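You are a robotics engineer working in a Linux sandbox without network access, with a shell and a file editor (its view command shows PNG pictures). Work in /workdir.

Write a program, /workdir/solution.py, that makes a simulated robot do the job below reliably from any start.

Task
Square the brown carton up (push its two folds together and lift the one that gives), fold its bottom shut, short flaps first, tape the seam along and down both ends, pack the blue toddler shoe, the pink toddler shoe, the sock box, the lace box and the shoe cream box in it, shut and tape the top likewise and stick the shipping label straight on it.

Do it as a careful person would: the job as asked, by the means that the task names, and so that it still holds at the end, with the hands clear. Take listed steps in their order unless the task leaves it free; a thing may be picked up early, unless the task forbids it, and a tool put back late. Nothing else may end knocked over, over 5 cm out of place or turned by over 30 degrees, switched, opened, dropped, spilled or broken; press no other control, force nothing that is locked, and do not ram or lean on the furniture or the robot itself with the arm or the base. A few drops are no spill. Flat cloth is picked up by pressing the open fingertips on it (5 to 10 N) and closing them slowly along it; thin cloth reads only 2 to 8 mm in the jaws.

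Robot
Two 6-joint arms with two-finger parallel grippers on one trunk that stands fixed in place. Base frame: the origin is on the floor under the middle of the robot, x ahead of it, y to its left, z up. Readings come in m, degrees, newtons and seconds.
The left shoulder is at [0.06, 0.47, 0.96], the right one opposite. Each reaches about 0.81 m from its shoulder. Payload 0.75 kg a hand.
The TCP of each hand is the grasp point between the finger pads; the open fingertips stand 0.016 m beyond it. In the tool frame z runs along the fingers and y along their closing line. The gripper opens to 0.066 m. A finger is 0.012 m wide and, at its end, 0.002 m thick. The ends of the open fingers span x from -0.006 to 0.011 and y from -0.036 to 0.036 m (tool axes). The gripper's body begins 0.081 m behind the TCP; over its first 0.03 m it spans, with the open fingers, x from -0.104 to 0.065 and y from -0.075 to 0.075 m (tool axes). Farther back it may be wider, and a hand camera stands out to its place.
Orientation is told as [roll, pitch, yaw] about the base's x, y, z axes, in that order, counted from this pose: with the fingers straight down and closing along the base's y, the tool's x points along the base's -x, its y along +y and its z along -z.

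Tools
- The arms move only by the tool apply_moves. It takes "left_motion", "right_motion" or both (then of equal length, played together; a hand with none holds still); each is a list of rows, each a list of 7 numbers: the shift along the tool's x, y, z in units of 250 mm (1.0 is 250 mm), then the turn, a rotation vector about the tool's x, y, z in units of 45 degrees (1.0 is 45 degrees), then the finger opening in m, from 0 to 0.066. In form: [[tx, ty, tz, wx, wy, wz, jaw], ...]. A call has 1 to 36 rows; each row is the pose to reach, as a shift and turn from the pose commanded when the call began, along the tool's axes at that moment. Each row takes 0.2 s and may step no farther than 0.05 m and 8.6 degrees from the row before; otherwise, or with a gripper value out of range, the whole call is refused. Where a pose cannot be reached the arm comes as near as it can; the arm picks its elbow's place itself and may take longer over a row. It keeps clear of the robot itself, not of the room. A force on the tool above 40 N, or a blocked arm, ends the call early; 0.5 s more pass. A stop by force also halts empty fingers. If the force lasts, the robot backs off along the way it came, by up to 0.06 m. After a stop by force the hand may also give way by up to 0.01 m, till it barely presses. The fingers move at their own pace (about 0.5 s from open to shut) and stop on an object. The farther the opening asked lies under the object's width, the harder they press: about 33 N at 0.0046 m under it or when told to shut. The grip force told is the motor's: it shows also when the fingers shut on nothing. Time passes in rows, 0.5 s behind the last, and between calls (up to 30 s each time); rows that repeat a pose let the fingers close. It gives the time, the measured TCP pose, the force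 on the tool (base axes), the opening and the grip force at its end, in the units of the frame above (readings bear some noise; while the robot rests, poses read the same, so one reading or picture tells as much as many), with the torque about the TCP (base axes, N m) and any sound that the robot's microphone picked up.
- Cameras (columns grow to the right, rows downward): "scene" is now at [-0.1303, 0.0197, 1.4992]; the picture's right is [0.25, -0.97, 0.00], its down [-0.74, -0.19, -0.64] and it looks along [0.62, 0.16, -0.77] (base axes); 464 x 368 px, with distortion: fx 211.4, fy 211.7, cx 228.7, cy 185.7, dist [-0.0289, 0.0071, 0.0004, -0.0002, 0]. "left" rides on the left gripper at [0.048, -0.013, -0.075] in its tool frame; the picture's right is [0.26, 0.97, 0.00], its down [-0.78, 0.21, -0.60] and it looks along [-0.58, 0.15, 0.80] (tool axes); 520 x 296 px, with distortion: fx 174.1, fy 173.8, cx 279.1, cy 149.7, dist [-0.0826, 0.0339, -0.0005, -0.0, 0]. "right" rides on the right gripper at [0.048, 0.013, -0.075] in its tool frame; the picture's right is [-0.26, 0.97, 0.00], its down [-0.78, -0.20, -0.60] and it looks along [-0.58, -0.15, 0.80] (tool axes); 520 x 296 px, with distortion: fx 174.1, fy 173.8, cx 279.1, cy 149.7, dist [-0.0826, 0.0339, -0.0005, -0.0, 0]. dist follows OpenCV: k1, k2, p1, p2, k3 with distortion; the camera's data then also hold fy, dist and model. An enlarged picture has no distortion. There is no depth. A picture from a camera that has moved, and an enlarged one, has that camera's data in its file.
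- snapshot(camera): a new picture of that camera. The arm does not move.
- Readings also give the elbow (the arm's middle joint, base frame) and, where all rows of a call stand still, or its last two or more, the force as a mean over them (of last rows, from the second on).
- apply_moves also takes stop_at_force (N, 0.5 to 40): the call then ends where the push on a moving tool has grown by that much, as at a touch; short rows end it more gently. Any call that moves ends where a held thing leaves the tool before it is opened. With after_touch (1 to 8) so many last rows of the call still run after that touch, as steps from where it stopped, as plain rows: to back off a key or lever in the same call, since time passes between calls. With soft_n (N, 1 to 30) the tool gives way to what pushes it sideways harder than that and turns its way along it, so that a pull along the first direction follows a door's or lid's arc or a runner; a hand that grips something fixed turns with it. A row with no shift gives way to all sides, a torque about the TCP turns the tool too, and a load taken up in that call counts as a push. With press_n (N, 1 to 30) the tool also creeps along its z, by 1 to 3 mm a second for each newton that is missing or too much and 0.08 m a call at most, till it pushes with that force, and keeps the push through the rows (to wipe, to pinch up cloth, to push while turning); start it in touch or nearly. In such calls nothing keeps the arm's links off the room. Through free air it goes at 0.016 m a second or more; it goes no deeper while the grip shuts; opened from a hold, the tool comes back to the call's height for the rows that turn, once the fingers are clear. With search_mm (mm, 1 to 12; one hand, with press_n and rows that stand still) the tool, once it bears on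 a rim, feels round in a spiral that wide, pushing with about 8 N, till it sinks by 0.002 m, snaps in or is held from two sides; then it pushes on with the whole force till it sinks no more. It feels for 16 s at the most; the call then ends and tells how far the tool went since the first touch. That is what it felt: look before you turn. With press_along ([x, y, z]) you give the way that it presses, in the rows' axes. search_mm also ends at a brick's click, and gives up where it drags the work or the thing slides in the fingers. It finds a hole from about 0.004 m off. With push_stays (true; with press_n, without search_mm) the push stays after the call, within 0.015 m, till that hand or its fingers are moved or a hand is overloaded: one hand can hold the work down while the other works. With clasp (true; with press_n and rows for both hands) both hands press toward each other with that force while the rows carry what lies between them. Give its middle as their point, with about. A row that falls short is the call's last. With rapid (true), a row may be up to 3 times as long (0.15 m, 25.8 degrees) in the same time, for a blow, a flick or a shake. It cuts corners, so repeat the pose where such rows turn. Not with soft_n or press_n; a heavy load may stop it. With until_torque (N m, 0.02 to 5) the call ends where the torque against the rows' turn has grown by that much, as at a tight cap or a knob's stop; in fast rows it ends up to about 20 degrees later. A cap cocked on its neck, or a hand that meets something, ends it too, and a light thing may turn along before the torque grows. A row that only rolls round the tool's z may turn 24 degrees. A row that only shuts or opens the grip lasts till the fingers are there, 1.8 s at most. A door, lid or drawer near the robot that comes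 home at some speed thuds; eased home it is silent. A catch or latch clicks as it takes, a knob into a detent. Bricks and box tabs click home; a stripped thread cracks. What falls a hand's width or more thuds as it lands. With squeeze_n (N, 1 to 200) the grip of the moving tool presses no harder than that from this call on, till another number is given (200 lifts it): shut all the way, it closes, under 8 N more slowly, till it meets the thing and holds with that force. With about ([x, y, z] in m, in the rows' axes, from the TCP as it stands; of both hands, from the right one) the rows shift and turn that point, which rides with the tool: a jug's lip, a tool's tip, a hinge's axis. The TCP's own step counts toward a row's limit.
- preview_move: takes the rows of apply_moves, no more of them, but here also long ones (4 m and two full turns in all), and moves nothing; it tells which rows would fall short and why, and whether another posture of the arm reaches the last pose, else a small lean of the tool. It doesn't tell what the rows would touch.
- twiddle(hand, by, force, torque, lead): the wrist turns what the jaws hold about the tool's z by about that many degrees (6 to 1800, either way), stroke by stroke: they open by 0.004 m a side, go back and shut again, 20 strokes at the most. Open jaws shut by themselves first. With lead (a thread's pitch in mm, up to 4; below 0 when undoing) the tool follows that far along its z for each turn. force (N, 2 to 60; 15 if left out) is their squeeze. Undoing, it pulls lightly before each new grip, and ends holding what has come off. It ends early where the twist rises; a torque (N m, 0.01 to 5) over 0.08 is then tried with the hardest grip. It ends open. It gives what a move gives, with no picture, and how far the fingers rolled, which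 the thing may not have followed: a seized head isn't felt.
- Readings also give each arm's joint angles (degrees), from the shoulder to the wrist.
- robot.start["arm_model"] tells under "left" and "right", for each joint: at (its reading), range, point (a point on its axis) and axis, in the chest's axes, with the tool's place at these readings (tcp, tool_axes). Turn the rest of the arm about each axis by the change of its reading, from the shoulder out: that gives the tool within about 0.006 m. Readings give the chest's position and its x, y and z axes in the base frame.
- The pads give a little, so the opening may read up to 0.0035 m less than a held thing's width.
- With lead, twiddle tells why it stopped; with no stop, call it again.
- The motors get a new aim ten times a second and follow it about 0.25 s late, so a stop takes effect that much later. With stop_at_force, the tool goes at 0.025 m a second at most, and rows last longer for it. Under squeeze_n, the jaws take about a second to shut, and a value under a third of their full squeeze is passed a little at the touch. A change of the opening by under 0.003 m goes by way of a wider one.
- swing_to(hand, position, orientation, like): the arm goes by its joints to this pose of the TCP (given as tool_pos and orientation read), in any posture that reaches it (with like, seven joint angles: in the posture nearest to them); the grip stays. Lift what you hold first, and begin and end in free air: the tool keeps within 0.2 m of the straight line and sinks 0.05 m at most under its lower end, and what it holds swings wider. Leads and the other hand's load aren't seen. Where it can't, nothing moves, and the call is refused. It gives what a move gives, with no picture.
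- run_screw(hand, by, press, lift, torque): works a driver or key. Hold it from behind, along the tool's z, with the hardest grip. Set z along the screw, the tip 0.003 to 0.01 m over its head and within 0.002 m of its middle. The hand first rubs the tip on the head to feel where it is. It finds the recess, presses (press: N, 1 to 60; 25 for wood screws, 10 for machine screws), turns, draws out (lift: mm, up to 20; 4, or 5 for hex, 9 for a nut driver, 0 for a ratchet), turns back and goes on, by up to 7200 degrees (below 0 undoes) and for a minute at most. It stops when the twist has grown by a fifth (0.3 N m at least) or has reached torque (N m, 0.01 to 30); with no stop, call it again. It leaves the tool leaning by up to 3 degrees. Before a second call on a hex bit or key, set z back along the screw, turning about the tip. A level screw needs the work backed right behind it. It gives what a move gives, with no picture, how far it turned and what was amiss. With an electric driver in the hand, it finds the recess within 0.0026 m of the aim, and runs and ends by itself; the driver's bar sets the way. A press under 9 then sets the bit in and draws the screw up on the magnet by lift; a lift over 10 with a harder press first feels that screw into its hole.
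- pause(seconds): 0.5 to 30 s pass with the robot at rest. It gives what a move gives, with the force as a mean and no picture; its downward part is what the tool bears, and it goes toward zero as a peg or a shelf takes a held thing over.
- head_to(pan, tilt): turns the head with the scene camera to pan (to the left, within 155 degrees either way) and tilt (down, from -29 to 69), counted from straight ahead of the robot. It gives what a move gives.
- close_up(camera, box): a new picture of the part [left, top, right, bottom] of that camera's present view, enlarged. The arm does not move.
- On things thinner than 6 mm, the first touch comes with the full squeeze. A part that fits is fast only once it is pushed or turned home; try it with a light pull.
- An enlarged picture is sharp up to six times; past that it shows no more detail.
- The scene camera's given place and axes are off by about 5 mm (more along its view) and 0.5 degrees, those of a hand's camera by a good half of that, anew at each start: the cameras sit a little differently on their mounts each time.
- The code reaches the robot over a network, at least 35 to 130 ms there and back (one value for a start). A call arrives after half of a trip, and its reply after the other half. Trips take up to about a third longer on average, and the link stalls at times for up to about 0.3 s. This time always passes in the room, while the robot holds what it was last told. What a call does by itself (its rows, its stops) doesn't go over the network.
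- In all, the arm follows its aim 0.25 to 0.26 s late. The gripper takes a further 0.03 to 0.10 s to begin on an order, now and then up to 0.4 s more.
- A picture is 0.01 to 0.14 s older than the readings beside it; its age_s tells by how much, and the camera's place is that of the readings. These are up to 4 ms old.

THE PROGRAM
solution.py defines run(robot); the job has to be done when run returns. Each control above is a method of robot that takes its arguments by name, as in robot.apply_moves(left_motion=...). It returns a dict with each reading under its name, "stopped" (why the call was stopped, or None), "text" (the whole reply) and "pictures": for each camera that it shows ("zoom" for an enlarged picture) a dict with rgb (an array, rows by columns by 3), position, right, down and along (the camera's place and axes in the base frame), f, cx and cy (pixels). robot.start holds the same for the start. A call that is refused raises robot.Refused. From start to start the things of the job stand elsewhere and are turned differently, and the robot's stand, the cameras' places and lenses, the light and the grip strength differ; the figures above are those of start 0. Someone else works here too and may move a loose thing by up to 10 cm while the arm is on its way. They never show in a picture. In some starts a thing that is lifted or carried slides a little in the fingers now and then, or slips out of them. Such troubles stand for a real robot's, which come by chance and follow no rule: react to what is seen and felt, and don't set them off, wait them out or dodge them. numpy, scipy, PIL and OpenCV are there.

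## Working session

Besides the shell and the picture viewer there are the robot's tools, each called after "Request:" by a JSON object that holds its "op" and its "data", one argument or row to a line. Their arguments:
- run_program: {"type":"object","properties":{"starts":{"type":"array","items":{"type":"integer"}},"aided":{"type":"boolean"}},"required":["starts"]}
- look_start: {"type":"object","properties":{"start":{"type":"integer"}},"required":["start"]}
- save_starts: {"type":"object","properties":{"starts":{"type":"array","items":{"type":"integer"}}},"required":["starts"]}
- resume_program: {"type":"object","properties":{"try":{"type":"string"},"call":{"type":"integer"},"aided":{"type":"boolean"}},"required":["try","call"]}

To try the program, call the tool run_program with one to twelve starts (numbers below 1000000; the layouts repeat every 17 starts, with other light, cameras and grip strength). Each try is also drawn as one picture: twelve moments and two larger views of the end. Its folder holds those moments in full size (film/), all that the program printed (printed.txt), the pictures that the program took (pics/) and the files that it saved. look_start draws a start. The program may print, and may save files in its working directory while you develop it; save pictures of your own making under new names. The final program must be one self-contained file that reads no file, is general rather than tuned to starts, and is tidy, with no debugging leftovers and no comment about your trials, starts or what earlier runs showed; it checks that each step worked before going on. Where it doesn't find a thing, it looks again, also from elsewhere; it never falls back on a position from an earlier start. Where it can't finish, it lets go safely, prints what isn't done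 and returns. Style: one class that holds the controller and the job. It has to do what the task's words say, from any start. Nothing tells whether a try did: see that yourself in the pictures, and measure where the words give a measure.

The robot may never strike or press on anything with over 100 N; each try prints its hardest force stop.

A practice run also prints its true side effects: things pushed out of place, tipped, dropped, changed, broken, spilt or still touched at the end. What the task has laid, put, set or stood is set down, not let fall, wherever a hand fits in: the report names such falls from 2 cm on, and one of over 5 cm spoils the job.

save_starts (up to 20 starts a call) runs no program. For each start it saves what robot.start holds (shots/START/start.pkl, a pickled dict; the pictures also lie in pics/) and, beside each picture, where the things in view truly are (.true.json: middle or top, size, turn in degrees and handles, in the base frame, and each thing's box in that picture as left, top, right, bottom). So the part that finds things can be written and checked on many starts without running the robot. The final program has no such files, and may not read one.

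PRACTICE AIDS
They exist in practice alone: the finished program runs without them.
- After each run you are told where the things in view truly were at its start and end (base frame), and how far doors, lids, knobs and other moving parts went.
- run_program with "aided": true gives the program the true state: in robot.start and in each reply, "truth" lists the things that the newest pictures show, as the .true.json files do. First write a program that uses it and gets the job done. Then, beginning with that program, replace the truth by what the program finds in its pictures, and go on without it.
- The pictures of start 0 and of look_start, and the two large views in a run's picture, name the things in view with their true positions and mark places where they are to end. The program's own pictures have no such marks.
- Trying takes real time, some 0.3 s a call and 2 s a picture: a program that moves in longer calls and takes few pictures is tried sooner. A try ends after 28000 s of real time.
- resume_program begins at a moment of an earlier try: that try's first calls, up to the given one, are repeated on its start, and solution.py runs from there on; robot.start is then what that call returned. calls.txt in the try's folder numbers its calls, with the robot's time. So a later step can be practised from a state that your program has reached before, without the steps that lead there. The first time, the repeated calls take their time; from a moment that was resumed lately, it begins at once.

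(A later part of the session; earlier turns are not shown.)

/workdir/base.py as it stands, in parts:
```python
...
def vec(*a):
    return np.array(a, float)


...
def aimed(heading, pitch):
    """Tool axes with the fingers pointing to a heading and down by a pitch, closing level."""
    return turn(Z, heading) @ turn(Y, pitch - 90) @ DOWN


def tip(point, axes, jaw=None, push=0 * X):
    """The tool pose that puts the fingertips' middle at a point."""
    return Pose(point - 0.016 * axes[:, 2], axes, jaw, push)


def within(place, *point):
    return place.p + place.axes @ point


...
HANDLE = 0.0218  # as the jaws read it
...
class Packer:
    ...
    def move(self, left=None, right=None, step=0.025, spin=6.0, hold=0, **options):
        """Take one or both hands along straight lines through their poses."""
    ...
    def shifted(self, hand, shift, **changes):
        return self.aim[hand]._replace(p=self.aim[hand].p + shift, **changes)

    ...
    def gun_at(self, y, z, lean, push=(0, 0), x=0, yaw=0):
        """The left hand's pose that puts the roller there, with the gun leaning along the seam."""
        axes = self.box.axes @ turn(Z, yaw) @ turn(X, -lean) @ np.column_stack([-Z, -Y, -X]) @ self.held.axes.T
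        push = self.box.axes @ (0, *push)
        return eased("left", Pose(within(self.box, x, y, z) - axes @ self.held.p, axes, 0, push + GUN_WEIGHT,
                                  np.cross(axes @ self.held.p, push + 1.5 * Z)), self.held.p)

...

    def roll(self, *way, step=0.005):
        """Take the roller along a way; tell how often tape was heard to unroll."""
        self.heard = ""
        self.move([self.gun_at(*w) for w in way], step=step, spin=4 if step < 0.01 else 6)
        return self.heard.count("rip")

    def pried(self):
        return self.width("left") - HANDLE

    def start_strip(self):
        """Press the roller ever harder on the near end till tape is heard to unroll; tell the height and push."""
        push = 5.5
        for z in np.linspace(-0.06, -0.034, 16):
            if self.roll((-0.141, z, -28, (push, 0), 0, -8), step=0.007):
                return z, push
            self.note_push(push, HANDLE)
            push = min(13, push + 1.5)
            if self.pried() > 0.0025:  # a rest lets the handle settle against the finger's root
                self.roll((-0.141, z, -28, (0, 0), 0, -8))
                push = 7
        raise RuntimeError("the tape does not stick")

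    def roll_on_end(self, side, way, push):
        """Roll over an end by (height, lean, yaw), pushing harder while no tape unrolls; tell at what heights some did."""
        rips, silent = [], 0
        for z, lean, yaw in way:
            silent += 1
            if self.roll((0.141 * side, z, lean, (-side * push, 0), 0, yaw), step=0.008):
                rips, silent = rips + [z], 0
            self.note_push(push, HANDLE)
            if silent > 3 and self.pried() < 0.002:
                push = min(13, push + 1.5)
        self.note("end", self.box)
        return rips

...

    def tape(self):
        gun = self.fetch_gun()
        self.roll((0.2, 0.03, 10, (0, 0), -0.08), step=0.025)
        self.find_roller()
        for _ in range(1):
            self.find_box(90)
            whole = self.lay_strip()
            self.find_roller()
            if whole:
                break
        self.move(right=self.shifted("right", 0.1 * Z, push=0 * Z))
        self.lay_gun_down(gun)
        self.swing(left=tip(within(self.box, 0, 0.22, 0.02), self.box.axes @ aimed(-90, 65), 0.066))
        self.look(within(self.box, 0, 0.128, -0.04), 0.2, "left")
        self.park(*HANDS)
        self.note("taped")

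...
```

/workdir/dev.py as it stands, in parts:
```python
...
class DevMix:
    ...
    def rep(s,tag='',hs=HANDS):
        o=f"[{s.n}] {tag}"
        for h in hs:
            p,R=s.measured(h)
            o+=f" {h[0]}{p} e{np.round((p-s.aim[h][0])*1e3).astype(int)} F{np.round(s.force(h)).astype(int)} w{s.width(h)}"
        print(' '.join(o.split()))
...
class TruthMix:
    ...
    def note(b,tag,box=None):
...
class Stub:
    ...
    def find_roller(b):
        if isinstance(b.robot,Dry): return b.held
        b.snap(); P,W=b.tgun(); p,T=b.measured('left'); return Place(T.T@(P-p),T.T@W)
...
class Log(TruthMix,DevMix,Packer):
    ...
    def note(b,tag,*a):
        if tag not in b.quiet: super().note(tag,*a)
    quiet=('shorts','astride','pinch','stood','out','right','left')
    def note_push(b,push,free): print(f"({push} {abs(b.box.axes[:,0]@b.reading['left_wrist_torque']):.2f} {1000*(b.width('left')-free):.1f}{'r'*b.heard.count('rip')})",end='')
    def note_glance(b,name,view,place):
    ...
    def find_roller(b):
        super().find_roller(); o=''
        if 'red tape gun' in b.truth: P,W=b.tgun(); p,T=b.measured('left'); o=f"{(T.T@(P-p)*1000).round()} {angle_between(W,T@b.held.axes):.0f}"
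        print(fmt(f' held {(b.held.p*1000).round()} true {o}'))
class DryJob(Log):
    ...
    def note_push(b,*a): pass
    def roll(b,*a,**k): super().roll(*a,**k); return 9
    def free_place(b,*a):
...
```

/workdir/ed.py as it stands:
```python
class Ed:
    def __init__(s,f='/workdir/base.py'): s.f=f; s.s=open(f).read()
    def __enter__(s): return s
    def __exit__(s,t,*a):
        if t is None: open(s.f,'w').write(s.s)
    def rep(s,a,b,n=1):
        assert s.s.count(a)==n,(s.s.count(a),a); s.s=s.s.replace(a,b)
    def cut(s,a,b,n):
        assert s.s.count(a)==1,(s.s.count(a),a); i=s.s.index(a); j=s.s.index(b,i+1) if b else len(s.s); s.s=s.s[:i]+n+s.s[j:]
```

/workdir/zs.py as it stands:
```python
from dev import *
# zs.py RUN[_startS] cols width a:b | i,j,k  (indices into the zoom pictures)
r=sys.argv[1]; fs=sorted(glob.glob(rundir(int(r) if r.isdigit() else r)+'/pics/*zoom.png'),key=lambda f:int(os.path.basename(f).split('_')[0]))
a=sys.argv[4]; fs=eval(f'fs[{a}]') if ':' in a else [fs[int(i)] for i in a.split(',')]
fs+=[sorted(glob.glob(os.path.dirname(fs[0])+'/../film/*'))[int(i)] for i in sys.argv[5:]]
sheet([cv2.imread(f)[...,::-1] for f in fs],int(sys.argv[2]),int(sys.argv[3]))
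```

View /workdir/pics/a.png

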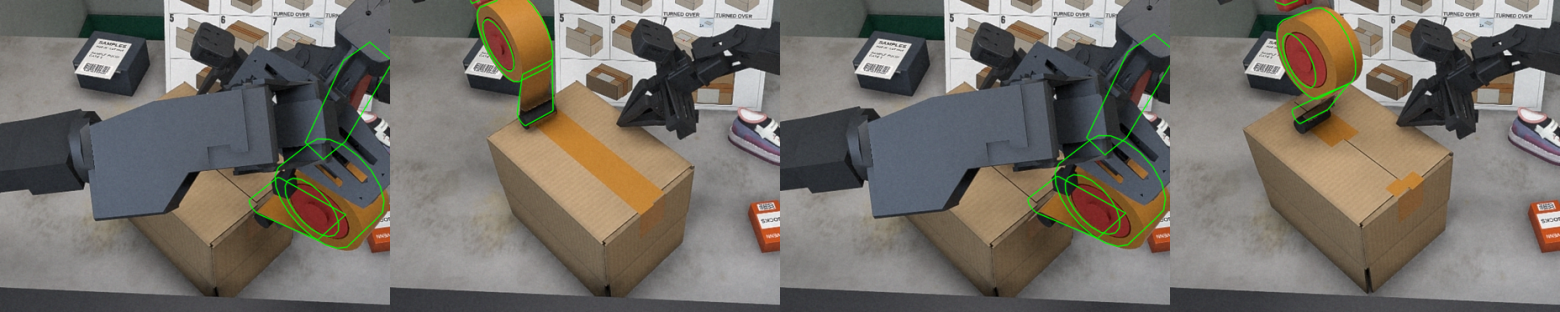

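```bash
cd /workdir && export OMP_NUM_THREADS=1; cat > /tmp/e.py <<'EOF'
import sys; sys.path.insert(0,'/workdir')
from ed import Ed
with Ed() as e:
    e.cut('    def roll(self, *way','    def pried(','''    def roll(self, *way, step=0.007):
        """Take the roller along a way; tell what was heard."""
        before = len(self.heard)
        self.move([self.gun_at(*w) for w in way], step=step, spin=4 if step < 0.01 else 6)
        return self.heard[before:]

''')
    e.rep('''            if self.roll((-0.141, z, -28, (push, 0), 0, -8), step=0.007):''','''            if "rip" in self.roll((-0.141, z, -28, (push, 0), 0, -8)):''')
    e.rep("np.linspace(-0.06, -0.034, 16)","np.linspace(-0.06, -0.024, 16)")
    e.cut('    def roll_on_end(','    def tape(self):','''    def press_on(self, way, push):
        """Roll by (y, z, lean, yaw), pushing harder while no tape unrolls; tell whether it did to the last."""
        silent = misses = 0
        for last, (y, z, lean, yaw) in zip(way, way[1:]):
            heard = self.roll((y, z, lean, vec(*push) * (1 + 0.22 * misses), 0, yaw))
            self.note_push(round(np.abs(push).max() * (1 + 0.22 * misses)), HANDLE)
            if "snap" in heard:
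                return False
            silent = 0 if "rip" in heard else silent + np.hypot(y - last[0], z - last[1])
            if silent > 0.026 and self.pried() < 0.002:
                misses = min(3, misses + 1)
        self.note("end", self.box)
        return silent < 0.03

    def lay_strip(self):
        """Tape up the near end, along the seam and down the far end; tell whether it was heard to stick all the way."""
        self.roll((0.08, 0.07, -15, (0, 0), -0.08), (-0.11, 0.07, -15, (0, 0), -0.08), (-0.165, 0.04, -15),
                  (-0.154, -0.06, -28, (0, 0), 0, -8), step=0.025)
        z, push = self.start_strip()
        begun = len(self.heard)
        self.press_on(np.linspace((-0.141, z, -28, -8), (-0.141, 0.004, -20, -8), 8), (push + 0.5, 0))
        self.roll((-0.138, 0.04, -12), (-0.104, 0.036, -12), (-0.102, 0.0125, -12, (0, -7)), (-0.082, 0.0125, -15, (0, -9)))
        self.note("on", self.box)
        if self.aim["right"].jaw:
            aside = tip(within(self.box, 0.062, 0, 0.02), self.box.axes @ aimed(140, 40), 0)
            self.move(right=[self.shifted("right", 0.02 * Z, push=0 * Z), aside, aside._replace(p=aside.p - 0.02 * Z, push=-19 * Z)])
        self.roll((-0.065, 0.0125, 3, (0, -12)))
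        self.press_on(np.linspace((-0.065, 0.0125, 3, 0), (0.095, 0.0125, 11, 0), 6), (0, -13))
        self.roll((0.125, 0.0125, 22, (0, -7)), (0.14, 0.02, 28), (0.165, 0.025, 25))
        self.find_roller()
        self.roll((0.165, 0.015, 60), (0.162, 0, 88), (0.15, -0.01, 91), step=0.012)
        self.note("over", self.box)
        whole = self.press_on(np.linspace((0.141, -0.006, 91, 0), (0.141, -0.06, 90, 0), 9), (-6.5, 0))
        whole = whole and "snap" not in self.heard[begun:]
        for lean in (55, 46, 38, 30, 22):
            if "snap" in self.roll((0.143, -0.06, lean, (-1.5, 0)), step=0.01):
                break
        self.note("cut", self.box)
        self.roll((0.16, -0.045, lean), (0.17, 0.02, 20), (0.2, 0.03, 10, (0, 0), -0.08), step=0.025)
        return whole

''')
with Ed('dev.py') as e:
    e.rep("{'r'*b.heard.count('rip')}","")
    e.rep("super().roll(*a,**k); return 9","super().roll(*a,**k); return 'rip'")
EOF
python /tmp/e.py; python dryall.py 14 4
```

```text
14: ERR wall shut 0.02
ERR wall tape 0.015 moves 1
4:  moves 2
```

Request:
{"op": "resume_program", "data": {
  "try": "092_start8",
  "call": 352,
  "aided": true
}}

```text
start 8: the program ran to its end; ended at 769 s after 58 calls; force stops 0; side effects: none; picture: runs/097_start8/film.png
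truly, at the start (base frame, m): blue toddler shoe middle [0.275, -0.291, 0.781], turned 180.0 degrees; brown carton inside top [0.421, 0.277, 0.828], turned -100.0 degrees; pink toddler shoe middle [0.538, -0.223, 0.781], turned -116.0 degrees; sock box middle [0.354, -0.202, 0.756], turned 101.0 degrees; lace box middle [0.338, -0.096, 0.752], turned -157.0 degrees; shoe cream box middle [0.44, -0.072, 0.757], turned 133.0 degrees; shipping label middle [0.697, 0.328, 0.815], turned -101.0 degrees; brown carton right bottom flap middle [0.341, 0.077, 0.745], turned to -0.0 degrees (shut 90.0, open 0.0); brown carton back bottom flap middle [0.344, 0.118, 0.752], turned to 0.0 degrees (shut 90.0, open 0.0); brown carton back wall middle [0.441, 0.101, 0.752], turned to 178.0 degrees (shut 90.0, open 0.0); brown carton back top flap middle [0.539, 0.085, 0.752], turned to 0.0 degrees (shut 90.0, open 0.0); brown carton front bottom flap middle [0.372, 0.285, 0.742], turned to 0.0 degrees (shut 90.0, open 0.0); brown carton left bottom flap middle [0.383, 0.324, 0.749], turned to 0.0 degrees (shut 90.0, open 0.0); brown carton left wall middle [0.476, 0.308, 0.749], turned to 2.0 degrees (shut 90.0, open 0.0); carton leaflet middle [0.737, -0.011, 0.873], turned -90.0 degrees; brown carton front top flap middle [0.567, 0.252, 0.742], turned to 0.0 degrees (shut 90.0, open 0.0)
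truly, at the end (base frame, m): brown carton middle [0.284, 0.149, 0.881], turned -133.0 degrees; blue toddler shoe middle [0.275, -0.291, 0.781], turned 180.0 degrees; brown carton inside top [0.347, 0.09, 0.931], turned -133.0 degrees; pink toddler shoe middle [0.538, -0.223, 0.781], turned -116.0 degrees; sock box middle [0.354, -0.202, 0.756], turned 101.0 degrees; lace box middle [0.596, -0.352, 0.752], turned 180.0 degrees; shoe cream box middle [0.448, -0.354, 0.757], turned -104.0 degrees; shipping label middle [0.697, 0.328, 0.815], turned -101.0 degrees; brown carton back bottom flap middle [0.382, 0.063, 0.937], turned to 90.3 degrees (shut 90.0, open 0.0); brown carton left wall middle [0.435, 0.184, 0.881], turned to 91.3 degrees (shut 90.0, open 0.0); brown carton left bottom flap middle [0.407, 0.152, 0.933], turned to 90.0 degrees (shut 90.0, open 0.0); brown carton right bottom flap middle [0.291, 0.031, 0.933], turned to 90.0 degrees (shut 90.0, open 0.0); brown carton front bottom flap middle [0.315, 0.12, 0.937], turned to 90.0 degrees (shut 90.0, open 0.0); brown carton back wall middle [0.414, 0.034, 0.881], turned to 88.7 degrees (shut 90.0, open 0.0); brown carton left top flap middle [0.435, 0.184, 0.787], turned to -0.0 degrees (shut 90.0, open 0.0); brown carton right wall middle [0.262, -0.002, 0.881], turned to 91.3 degrees (shut 90.0, open 0.0)
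truly, parts that move: brown carton right bottom flap turns from 90 (shut) to 0 (open) degrees: -0 at the start, -0 to 90 on the way, 90 at the end; brown carton back bottom flap turns from 90 (shut) to 0 (open) degrees: 0 at the start, 0 to 90.3 on the way, 90.3 at the end; brown carton back wall turns from 90 (shut) to 0 (open) degrees: 178 at the start, 88.6 to 178 on the way, 88.7 at the end; brown carton back top flap turns from 90 (shut) to 0 (open) degrees: 0 at the start, -0.7 to 0 on the way, -0.7 at the end; brown carton front bottom flap turns from 90 (shut) to 0 (open) degrees: 0 at the start, 0 to 90.3 on the way, 90 at the end; brown carton left bottom flap turns from 90 (shut) to 0 (open) degrees: 0 at the start, 0 to 90 on the way, 90 at the end; brown carton left wall turns from 90 (shut) to 0 (open) degrees: 2 at the start, 2 to 91.3 on the way, 91.3 at the end; brown carton front top flap turns from 90 (shut) to 0 (open) degrees: 0 at the start, 0 to 4.7 on the way, 2.3 at the end
END 410
```

```bash
cd /workdir; export OMP_NUM_THREADS=1; sed -i 's/cut -c1-330/cut -c1-450/' lg; ./lg 97 60; python zs.py 97 4 390 3,5,6,-2
```

```text
097_start8
(5.5 0.69 1.0)(7.0 0.73 1.7)(8.5 0.95 2.0)(10.0 1.00 2.3)(11.5 1.27 3.4)(7 0.73 1.3)(8.5 1.01 1.7)(10.0 1.13 2.0)(11.5 1.18 3.4)r (8 0.79 1.3)(8 0.79 1.3)r (8 0.86 1.3)(8 0.84 1.3)(8 0.83 1.3)r (8 0.79 1.3)(8 0.77 1.3)[375] end e[6 8 -0] F[2 -6 -5] w23 roller[0 -142 -10] lean-15 side2 inhand[161 2 117] M-0.77 w23.1
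r [377] on e[-3 -7 1] F[3 -5 4] w22 roller[-15 -74 13] lean-19 side-4 inhand[165 41 105] M0.37 w22.4
(13 0.31 0.6)!! 381 heard snap
(16 0.17 0.6)held [173 32 95] true [178 30 93] 2
[386] over e[5 -7 -1] F[0 1 -2] w22 roller[-3 147 -15] lean91 side-4 inhand[179 37 86] M0.36 w21.8
r (6 0.32 0.6)(6 0.27 0.6)(6 0.24 0.6)(6 0.25 0.6)(6 0.25 0.6)(8 0.23 0.6)(9 0.20 0.6)(11 0.22 0.6)[395] end e[16 -31 0] F[-3 1 -0] w22 roller[-71 147 -71] lean88 side-31 inhand[195 49 12] M0.22 w22.4
!! 396 heard snap
[397] cut L e[4 -9 -7] F[4 4 -6] w22 roller[-79 169 -59] lean52 side-30 inhand[195 47 8] M0.13 w22.1
False
held [174 32 94] true [174 43 91] 4
[410] x box[349 91 939] -43 tilt0 rack91 l90 r90 f90 b90 L e[3 -3 4] F[-8 -3 -1] w66 R e[1 1 4] F[-0 1 -1] w0
```

View /workdir/pics/a.png

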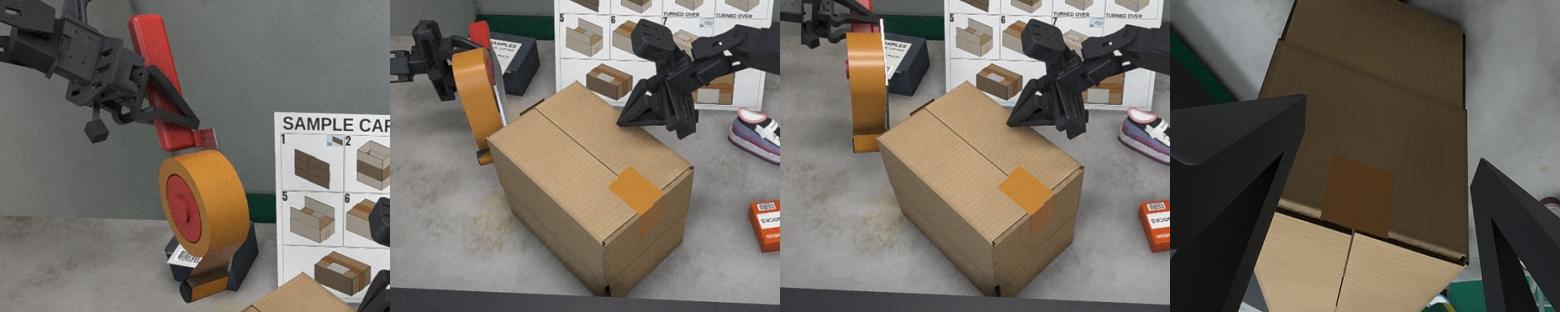

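```bash
cd /workdir && wc -l base.py dev.py && sed -n 1,420p base.py
```

```text
 1288 base.py
  298 dev.py
 1586 total
import re
from collections import namedtuple
from itertools import product

import cv2
import numpy as np
from scipy.optimize import least_squares, minimize
from scipy.spatial.transform import Rotation as Rot

X, Y, Z = np.eye(3)
DOWN = np.diag([-1.0, 1.0, -1.0])
HANDS = ("left", "right")
SIDE = {"left": 1, "right": -1}
LIMITS = np.array([[-175, 175], [-104, 70], [2, 178], [-175, 175], [-105, 126], [-175, 175.0]])
STIFFNESS = np.array([72, 300, 250, 70, 110, 20.0])
FRICTION = np.array([0.27, 0.52, 0.52, 0.22, 0.15, 0.38])
SAG = np.array([0, 2.2, 1.8, 5.7, 4.8, 0])
FINGERTIP = np.array([0.0025, 0, 0.016])
TABLE = 0.74
DECK = 0.183, 0.835  # front edge and height of the robot's own deck
SHOULDER = {hand: np.array([0.06, 0.47 * g, 0.96]) for hand, g in SIDE.items()}
# Points on the open hand in tool axes: fingers, rail, hand camera, the housing opposite and the wrist.
HAND = np.array([[x, s * y, z] for s in (1, -1) for x, y, z in (
    (-6, 35, 16), (11, 35, 16), (-13, 42, -6), (15, 42, -6), (-20, 49, -28), (19, 49, -28), (-26, 56, -50), (22, 56, -50),
    (30, 75, -72), (0, 75, -72), (-30, 75, -72), (30, 25, -72), (-30, 25, -72), (60, 22, -64), (60, 22, -85),
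    (-105, 22, -90), (35, 30, -150), (35, 30, -200))]) / 1000

# Where a hand is to be, how wide its jaws are, and the force with which it pushes there.
Pose = namedtuple("Pose", "p axes jaw push twist", defaults=(None, 0 * X, 0 * X))
# A thing's reference point and axes.
Place = namedtuple("Place", "p axes")
# A picture with its camera's place, axes, focal length and centre, and the kind of each pixel.
View = namedtuple("View", "rgb p axes f centre kinds", defaults=(None,))


def vec(*a):
    return np.array(a, float)


def unit(v):
    return np.asarray(v, float) / np.linalg.norm(v)


def turn(axis, degrees):
    return cv2.Rodrigues(unit(axis) * np.radians(degrees))[0]


def angle_between(a, b):
    return np.degrees(np.arccos(np.clip(((a * b).sum() - 1) / 2, -1, 1)))


def cs(degrees):
    return np.cos(np.radians(degrees)), np.sin(np.radians(degrees))


def frame(along, closing):
    """Tool axes with the fingers along one direction, closing as nearly as can be along another."""
    z = unit(along)
    y = unit(closing - z * (closing @ z))
    return np.column_stack([np.cross(y, z), y, z])


def aimed(heading, pitch):
    """Tool axes with the fingers pointing to a heading and down by a pitch, closing level."""
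    return turn(Z, heading) @ turn(Y, pitch - 90) @ DOWN


def tip(point, axes, jaw=None, push=0 * X):
    """The tool pose that puts the fingertips' middle at a point."""
    return Pose(point - 0.016 * axes[:, 2], axes, jaw, push)


def within(place, *point):
    return place.p + place.axes @ point


def forward(hand, q):
    """Tool place, tool axes and each joint's (point, axis) at these joint angles."""
    g = SIDE[hand]
    p, axes, joints = SHOULDER[hand], np.eye(3), []
    links = (0 * X, vec(0.06, 0, 0.3), 0.2 * X, 0.1 * X, 0.1 * X, 0.1 * X)
    for a, axis, link in zip(q - vec(0, 0, 90, 0, 0, 0), (-g * Z, Y, Y, -g * X, Y, -g * X), links):
        joints.append((p, axes @ axis))
        axes = axes @ turn(axis, a)
        p = p + axes @ link
    return p, axes @ turn(Y, -90) @ DOWN, joints


def inverse(hand, p, axes):
    """The two wrist postures that reach a tool pose; none if it is too far."""
    g = SIDE[hand]
    w = p - 0.2 * axes[:, 2] - SHOULDER[hand]
    d = np.linalg.norm(w)
    if not 0.05 < d < 0.604:
        return []
    waist = np.degrees(np.arctan2(w[1], w[0]))
    upper = np.degrees(np.arccos(w[2] / d) - np.arccos((0.0036 + d * d) / (0.6119 * d)))
    fore = upper + 90 - np.degrees(np.arccos((0.1836 - d * d) / 0.18356))
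    wrist = (turn(Z, waist) @ turn(Y, fore)).T @ axes @ DOWN @ turn(Y, 90)
    pitch = np.degrees(np.arccos(np.clip(wrist[0, 0], -1, 1)))
    return [vec(-g * waist, upper - 11.31, fore + 101.31 - upper,
                -g * np.degrees(np.arctan2(s * wrist[1, 0], -s * wrist[2, 0])), s * pitch,
                -g * np.degrees(np.arctan2(s * wrist[0, 1], s * wrist[0, 2]))) for s in (1, -1)]


def margin(q):
    return min((q - LIMITS[:, 0]).min(), (LIMITS[:, 1] - q).min())


def nearest(hand, p, axes, q):
    """The posture for a tool pose that follows on from q, or None."""
    return min(inverse(hand, p, axes), key=lambda s: np.abs(s - q).sum(), default=None)


def eased(hand, pose, pivot=0.016 * Z, most=15):
    """The pose, leaned toward the shoulder about a point of the tool as far as its reach asks for."""
    shoulder, point = SHOULDER[hand], pose.p + pose.axes @ pivot
    for _ in range(2 * most):
        wrist = pose.p - 0.2 * pose.axes[:, 2]
        if np.linalg.norm(wrist - shoulder) < 0.595 and inverse(hand, pose.p, pose.axes)[0][1] < 64:
            break
        axes = turn(np.cross(wrist - point, shoulder - point), 0.5) @ pose.axes
        pose = pose._replace(p=point - axes @ pivot, axes=axes)
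    return pose


def reaching(hand, pose, bend=0):
    """The least twisted posture for a pose, with the wrist bent down (1) or up (-1) if asked; or None."""
    postures = [q for q in inverse(hand, pose.p, pose.axes) if margin(q) > 3 and q[4] * bend >= 0]
    return min(postures, key=lambda q: abs(q[3]) + 0.3 * abs(q[5]), default=None)


def lowest(hand, q):
    p, axes, _ = forward(hand, q)
    return p[2] + (HAND @ axes[2]).min()


def arched(hand, start, end):
    """Nine postures from start to end, with the shoulder raised where the hand would sag."""
    way = np.linspace(start, end, 9)
    for q, height in zip(way[1:-1], np.linspace(lowest(hand, start), lowest(hand, end), 9)[1:]):
        while lowest(hand, q) < height and q[1] > -90:
            q[1] -= 1
    return way


def rows_needed(hand, start, end):
    """How many rows an even turn of the joints from one posture to another takes."""
    pieces = 1 + int(np.abs(end - start).max() / 15)
    tools = [forward(hand, q) for q in np.linspace(start, end, pieces + 1)]
    return int(np.ceil(pieces * max(max(1, np.linalg.norm(b[0] - a[0]) / 0.032, angle_between(a[1], b[1]) / 6.1)
                                    for a, b in zip(tools, tools[1:]))))


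def between(a, b, t):
    """The pose a share t of the straight way from a to b."""
    return Pose(a.p + t * (b.p - a.p), a.axes @ (Rot.from_matrix(a.axes.T @ b.axes) ** t).as_matrix(),
                a.jaw if b.jaw is None else b.jaw, a.push + t * (b.push - a.push), a.twist + t * (b.twist - a.twist))


def lag(hand, q, sense, pose):
    """How far the soft joints, rubbing in this sense, stay behind their orders under this pose's push."""
    p, axes, joints = forward(hand, q)
    lever = vec(*[np.cross(p - 0.12 * axes[:, 2] - point, axis)[2] for point, axis in joints])
    torque = vec(*[axis @ (np.cross(p - point, pose.push) + pose.twist) for point, axis in joints])
    return sense * FRICTION - SAG * lever + np.degrees(torque / STIFFNESS)


def as_view(picture):
    axes = Rot.from_matrix(np.column_stack([picture[k] for k in ("right", "down", "along")])).as_matrix()
    return View(picture["rgb"], vec(*picture["position"]), axes, picture["f"], vec(picture["cx"], picture["cy"]))


def project(view, points):
    local = (points - view.p) @ view.axes
    return view.centre + view.f * local[..., :2] / local[..., 2:]


def at_height(view, pixels, z):
    """Where the rays through these pixels reach a height."""
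    rays = np.insert((pixels - view.centre) / view.f, 2, 1, axis=-1) @ view.axes.T
    return view.p + rays * (z - view.p[2]) / rays[..., 2:]


def remounted(view, error):
    """The view of a camera that sits off by this shift (mm) and turn (degrees)."""
    return view._replace(p=view.p + view.axes @ error[:3] / 1000,
                         axes=view.axes @ Rot.from_rotvec(error[3:], degrees=True).as_matrix())


def opened(mask, size):
    """A mask without the parts that are thinner than size."""
    return cv2.morphologyEx(mask.astype(np.uint8), cv2.MORPH_OPEN, np.ones((size, size))) > 0


def blobs(mask):
    """The pixels of each connected part of a mask, the largest first."""
    count, labels = cv2.connectedComponents(mask.astype(np.uint8))
    order = 1 + np.argsort(-np.bincount(labels.ravel(), minlength=count)[1:])
    return [np.argwhere(labels == i)[:, ::-1] for i in order[:12]]


# Kinds of pixel: ranges of hue, saturation and brightness against the bench. Later ones go first.
KINDS = {
    "hidden": (0, 0, 0, 0, 0, 0), "other": (0, 360, 0, 1, 0, 2), "bench": (0, 360, 0, 0.2, 0.55, 2), "white": (0, 360, 0, 0.2, 1.12, 2),
    "dark": (0, 360, 0, 1, 0, 0.55), "violet": (200, 360, 0.15, 1, 0.25, 2), "blue": (185, 215, 0.15, 0.6, 0.85, 2),
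    "pink": (335, 380, 0.15, 0.5, 0.8, 2), "brown": (22, 46, 0.16, 1, 0.2, 2), "tape": (24, 42, 0.54, 1, 0.2, 2),
    "red": (350, 371, 0.48, 1, 0.3, 2), "orange": (11, 25, 0.5, 1, 0.4, 2), "yellow": (44, 68, 0.3, 1, 0.5, 2),
    "green": (110, 157, 0.3, 1, 0.25, 2)}
# A convex piece of a thing: the kinds of pixel that speak for it, those that say nothing, and its weight.
Part = namedtuple("Part", "corners fitting neutral weight", defaults=("dark", 1))


def kinds(rgb, bench):
    ceiling = min(1.15, 253 / bench.max())
    relative = cv2.GaussianBlur(np.minimum(rgb / bench, ceiling).astype(np.float32), None, 0.6)
    hue, saturation, value = cv2.split(cv2.cvtColor(relative, cv2.COLOR_RGB2HSV))
    value = np.maximum(value, (rgb / bench).mean(axis=2))
    found = np.zeros(hue.shape, np.uint8)
    for i, (h0, h1, s0, s1, v0, v1) in enumerate(KINDS.values()):
        found[((hue - h0) % 360 <= h1 - h0) & (saturation >= s0) & (saturation <= s1) & (value >= v0) & (value <= v1)] = i
    return found


def uncovered(view, joints):
    """The pixels of a scene view that the robot's deck, forearms and the bodies of its hands leave free."""
    free = (at_height(view, np.indices(view.rgb.shape[1::-1]).T, DECK[1])[..., 0] > DECK[0]).astype(np.uint8, order="C")
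    for hand, q in joints.items():
        p, axes, pivots = forward(hand, q)
        pieces = [p + block(*spans) @ axes.T for spans in (
            ([-0.035, 0.03], [-0.075, 0.075], [-0.092, -0.072]), ([-0.105, 0], [-0.022, 0.022], [-0.135, -0.09]),
            ([-0.035, 0.035], [-0.03, 0.03], [-0.22, -0.07]))]
        pieces.append(np.vstack([pivots[i][0] + block(*[[-0.025, 0.025]] * 3) for i in (2, 4)]))
        for piece in pieces:
            cv2.fillConvexPoly(free, cv2.convexHull(project(view, piece).clip(-3e4, 3e4).astype(np.int32)), 0)
    return free > 0


def sorted_out(view, bench, shown):
    """The view with the kinds of its shown pixels, judged against the bench as this very picture shows it."""
    pale = view.rgb[among("bench white")[kinds(view.rgb, bench)] & shown]
    own = np.median(pale, axis=0) if len(pale) > 20000 else bench
    return view._replace(kinds=shown * kinds(view.rgb, own * np.sqrt(bench.sum() / own.sum())))


def among(names):
    return np.array([kind in names for kind in KINDS])


def block(xs, ys, zs):
    return np.array(list(product(xs, ys, zs)), float)


def drum(x, y, rx, ry, zs):
    return np.array([(x + rx * c, y + ry * s, z) for c, s in map(cs, range(0, 360, 20)) for z in zs])


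def tally(view, parts, place):
    """For each part, drawn over the ones before it, how many pixels of each kind it covers."""
    outlines = [project(view, place.p + part.corners @ place.axes.T) for part in parts]
    every, size = np.vstack(outlines), view.kinds.shape[::-1]
    low = np.clip(every.min(axis=0), 0, np.subtract(size, 1)).astype(int)
    high = np.clip(every.max(axis=0) + 2, low + 1, size).astype(int)
    seen = view.kinds[low[1]:high[1], low[0]:high[0]]
    drawn = np.zeros(seen.shape, np.uint8)
    for i, outline in enumerate(outlines):
        cv2.fillConvexPoly(drawn, cv2.convexHull((16 * (outline - low)).clip(-1e5, 1e5).astype(np.int32)), i + 1, shift=4)
    return cv2.calcHist([drawn, seen.copy()], [0, 1], None, [len(parts), len(KINDS)], [1, len(parts) + 1, 0, len(KINDS)])


def worth(parts):
    return np.array([p.weight * (2.0 * among(p.fitting) + (among(p.neutral + " hidden") & ~among(p.fitting)) - 1) for p in parts])


def fit(view, model, guesses, doubt=0):
    """The numbers for which model(numbers), parts and their place, fits best; a step of 1 is a small change."""
    values = worth(model(guesses[0])[0])

    def score(x):
        return (tally(view, *model(x)) * values).sum() - np.sum(doubt * x * x)

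    def climb(x):
        for step in (8, 3):
            x = minimize(lambda x: -score(x), x, method="Nelder-Mead", options=dict(
                initial_simplex=x + step * np.eye(len(x) + 1, len(x)), xatol=0.2, fatol=50, maxfev=120 * len(x))).x
        return x

    return max(map(climb, sorted(guesses, key=score)[-4:]), key=score)


def likeness(view, parts, place):
    """Of the weighted pixels that the parts cover, the shares that speak for them and against them."""
    counts, values = tally(view, parts, place), worth(parts)
    whole = 1 + counts.sum(axis=1) @ [part.weight for part in parts]
    return (counts * values.clip(0)).sum() / whole, (counts * (-values).clip(0)).sum() / whole


def nudged(place, x):
    """A place shifted on the bench by x[0], x[1] millimetres and turned by x[2] half degrees."""
    return Place(place.p + vec(x[0], x[1], 0) / 1000, turn(Z, x[2] / 2) @ place.axes)


def shoe(colour):
    sole = np.vstack([drum(-0.05, 0, 0.029, 0.02, [0]), drum(0.026, 0, 0.048, 0.029, [0.002])])
    welt, collar = sole * (0.95, 0.85, 1) + 0.023 * Z, drum(-0.046, 0, 0.028, 0.015, [0.076, 0.079])
    vamp = np.vstack([drum(-0.016, 0, 0.002, 0.007, [0.073]), drum(0.047, 0, 0.02, 0.012, [0.037])])
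    return Thing(colour, [
        Part(np.vstack([drum(0, 0, 0.105, 0.05, [0]), drum(-0.04, 0, 0.055, 0.035, [0.09])]), "bench white", "brown", 0.5),
        Part(sole, "dark violet red", "brown"),
        Part(np.vstack([sole + 0.008 * Z, sole + 0.023 * Z]), "white bench", "blue", 0.5),
        Part(np.vstack([welt, vamp]), "dark violet", "white blue"),
        Part(np.vstack([welt[:18], collar]), "dark violet", "white blue pink"),
        Part(collar, colour, "white bench violet", 5),
        Part(drum(-0.046, 0, 0.019, 0.008, [0.079]), "white", "bench " + colour, 1.5)],
        [block([-0.08, 0.08], [-0.03, 0.03], [0, 0.04]), block([-0.08, 0.025], [-0.02, 0.02], [0, 0.083])])


def packet(colour, length, width, height):
    body = block([-length / 2, length / 2], [-width / 2, width / 2], [0, height])
    return Thing(colour, [Part(body, colour, "dark brown tape red other white"),
                          Part(body[1::2] * (0.8, 0.8, 1), colour, " ".join(KINDS))], [body])


def carton(legs, rack, flaps):
    """A carton racked off square by some degrees, its upper flaps folded by these angles, its lower ones open or shut."""
    across, along = turn(Z, rack) @ X * (0.085 + 0.0035 * cs(rack)[0]), (0.1255 + 0.003 * cs(rack)[0]) * Y
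    corners = [along - across, along + across, across - along, -across - along]
    pieces = [[corner - depth * Z for corner in corners for depth in (0.001, 0.196 if legs else 0.114)]]
    for a, b, angle, hinge in zip(corners, corners[1:] + corners[:1], flaps, (-0.005, -0.001) * 2):
        flap = turn(a - b, -angle) @ Z * 0.084
        pieces.append([end + hinge * Z + out for end in (a, b) for out in (0, flap)])
    return [Part(np.array(piece), "brown tape", "dark violet orange other yellow") for piece in pieces]


def lying(fold, rack):
    """The place of a carton that lies on a long wall, bottom to the robot, from that of its left fold."""
    c, s = cs(rack)
    return Place(within(fold, -0.0573, 0.085 * s - 0.127, 0.002 + 0.0865 * c), fold.axes @ turn(Y, -90))


def gap(points, place, body):
    """How far the nearest of some points keeps off a block that stands at a place."""
    local = (points - place.p) @ place.axes
    return np.maximum(body[0] - local, local - body[-1]).max(axis=1).min()


def footprint(place, body, rim=0):
    spans = [np.linspace(body[0, i] - rim, body[-1, i] + rim, 9) for i in (0, 1)]
    return place.p + block(*spans, [0]) @ place.axes.T


# What to look for: a telling colour, the parts, the blocks that it fills, the height of its place, the width of a
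# close-up, the area where it can be and how far it can be turned. A good's x runs along its length.
Thing = namedtuple("Thing", "colour parts bodies height field area turned",
                   defaults=((), TABLE, 0.3, ((0.15, -0.75), (0.68, 0.3)), 180))
GOODS = {"blue shoe": shoe("blue"), "pink shoe": shoe("pink"), "sock box": packet("orange", 0.08, 0.048, 0.032),
         "lace box": packet("yellow", 0.07, 0.04, 0.024), "shoe cream box": packet("green", 0.06, 0.042, 0.034)}
FLAT = [Part(block([-0.139, 0.139], [-0.422, 0], [0.004, 0.011]), "brown", "dark violet other yellow")]
LABEL = [Part(block([-0.057, 0.057], [-0.038, 0.038], [0]), "white", "bench", 3)]
FEEDER = [Part(block([-0.05, 0.1], [-0.08, 0.08], [-0.075, 0]), "bench white", "brown", 0.5),
          Part(block([-0.033, 0.085], [-0.06, 0.06], [-0.075, 0]), "dark violet", "")] + LABEL
GUN = [Part(np.vstack([drum(0.141, -0.05, 0.012, 0.012, [-0.024, 0.024]), block([0.082], [0.036], [-0.024, 0.024])]),
            "tape", "dark brown violet bench", 0),
       Part(drum(0.035, 0.011, 0.054, 0.054, [-0.024, 0.024]), "tape", "dark brown red orange violet"),
       Part(drum(0.035, 0.011, 0.037, 0.037, [0.026]), "red", "dark orange violet"),
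       Part(block([-0.153, -0.033], [-0.03, -0.006], [-0.016, 0.016]), "red", "dark orange pink violet")]
THINGS = {**GOODS,
          "flat carton": Thing("brown", FLAT, field=0.7, area=((0.2, -0.2), (0.65, 0.55)), turned=60),
          "tape gun": Thing("red", GUN, height=0.769, field=0.45, area=((0.15, 0.2), (0.75, 0.85))),
          "label": Thing("white", FEEDER, height=0.815, area=((0.45, 0.1), (0.9, 0.6)), turned=70)}
# Where the carton stands while its bottom is taped, while it is packed, while its top is taped and at the end.
UPENDED = Place(vec(0.35, 0.085, 0.938), turn(Z, -44))
PACKING = Place(vec(0.355, 0.02, 0.855), turn(Z, -31))
CLOSING = Place(vec(0.352, 0.105, 0.855), turn(Z, -25))
LABELLING = Place(vec(0.365, -0.01, 0.855), turn(Z, -25))
# The tape gun's axes run to its nose, toward its roll and out of the side that lies up.
GUN_GRIP = vec(-0.05, -0.018, -0.012)
GUN_ROLLER = vec(0.141, -0.05, 0)
GUN_SLANT = turn(Y, -41) @ turn(Z, 180) @ DOWN
GUN_WEIGHT = 3.5 * Z
HANDLE = 0.0218  # as the jaws read it


def intrusion(name, place, rooms):
    """How far a good at a place reaches into any of some blocks at their places."""
    points = np.vstack([footprint(place, body) + body[-1, 2] * Z for body in GOODS[name].bodies])
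    return -min(gap(points, *room) for room in rooms)


def bench_colour(view):
    u, v = project(view, block(np.arange(0.3, 0.6, 0.01), np.arange(-0.25, 0.55, 0.01), [TABLE])).astype(int).T
    colours = view.rgb[v, u] + 1.0
    return np.median(colours[colours[:, 2] >= np.percentile(colours[:, 2], 60)], axis=0)


def follow(view, parts, place):
    """The place near a known one where the parts fit best."""
    return nudged(place, fit(view, lambda x: (parts, nudged(place, x)), [np.zeros(3)]))


def search(view, thing, area):
    """The best place for a thing, tried about the pixels of its colour within an area of the bench; or None."""
    mark = [part for part in thing.parts if part.fitting == thing.colour][0].corners.mean(axis=0)
    points = at_height(view, np.argwhere(among(thing.colour)[view.kinds])[:, ::-1], thing.height + mark[2])
    points = points[((points[:, :2] > area[0]) & (points[:, :2] < area[1])).all(axis=1)]
    if len(points) < 8:
        return None
    chance, origin = np.random.default_rng(0), Place(thing.height * Z, np.eye(3))
    guesses = [np.r_[1000 * (point - turn(Z, yaw) @ mark)[:2] + chance.normal(0, 10, 2), 2 * yaw]
               for point, yaw in zip(chance.choice(points, 2500), thing.turned * chance.uniform(-1, 1, 2500))]
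    return nudged(origin, fit(view, lambda x: (thing.parts, nudged(origin, x)), guesses))


def convincing(view, parts, place, least=0.08):
    agreeing, against = likeness(view, parts, place)
    return agreeing > least and against < 0.6 * agreeing


def heading(place):
    return np.degrees(np.arctan2(place.axes[1, 0], place.axes[0, 0]))
```

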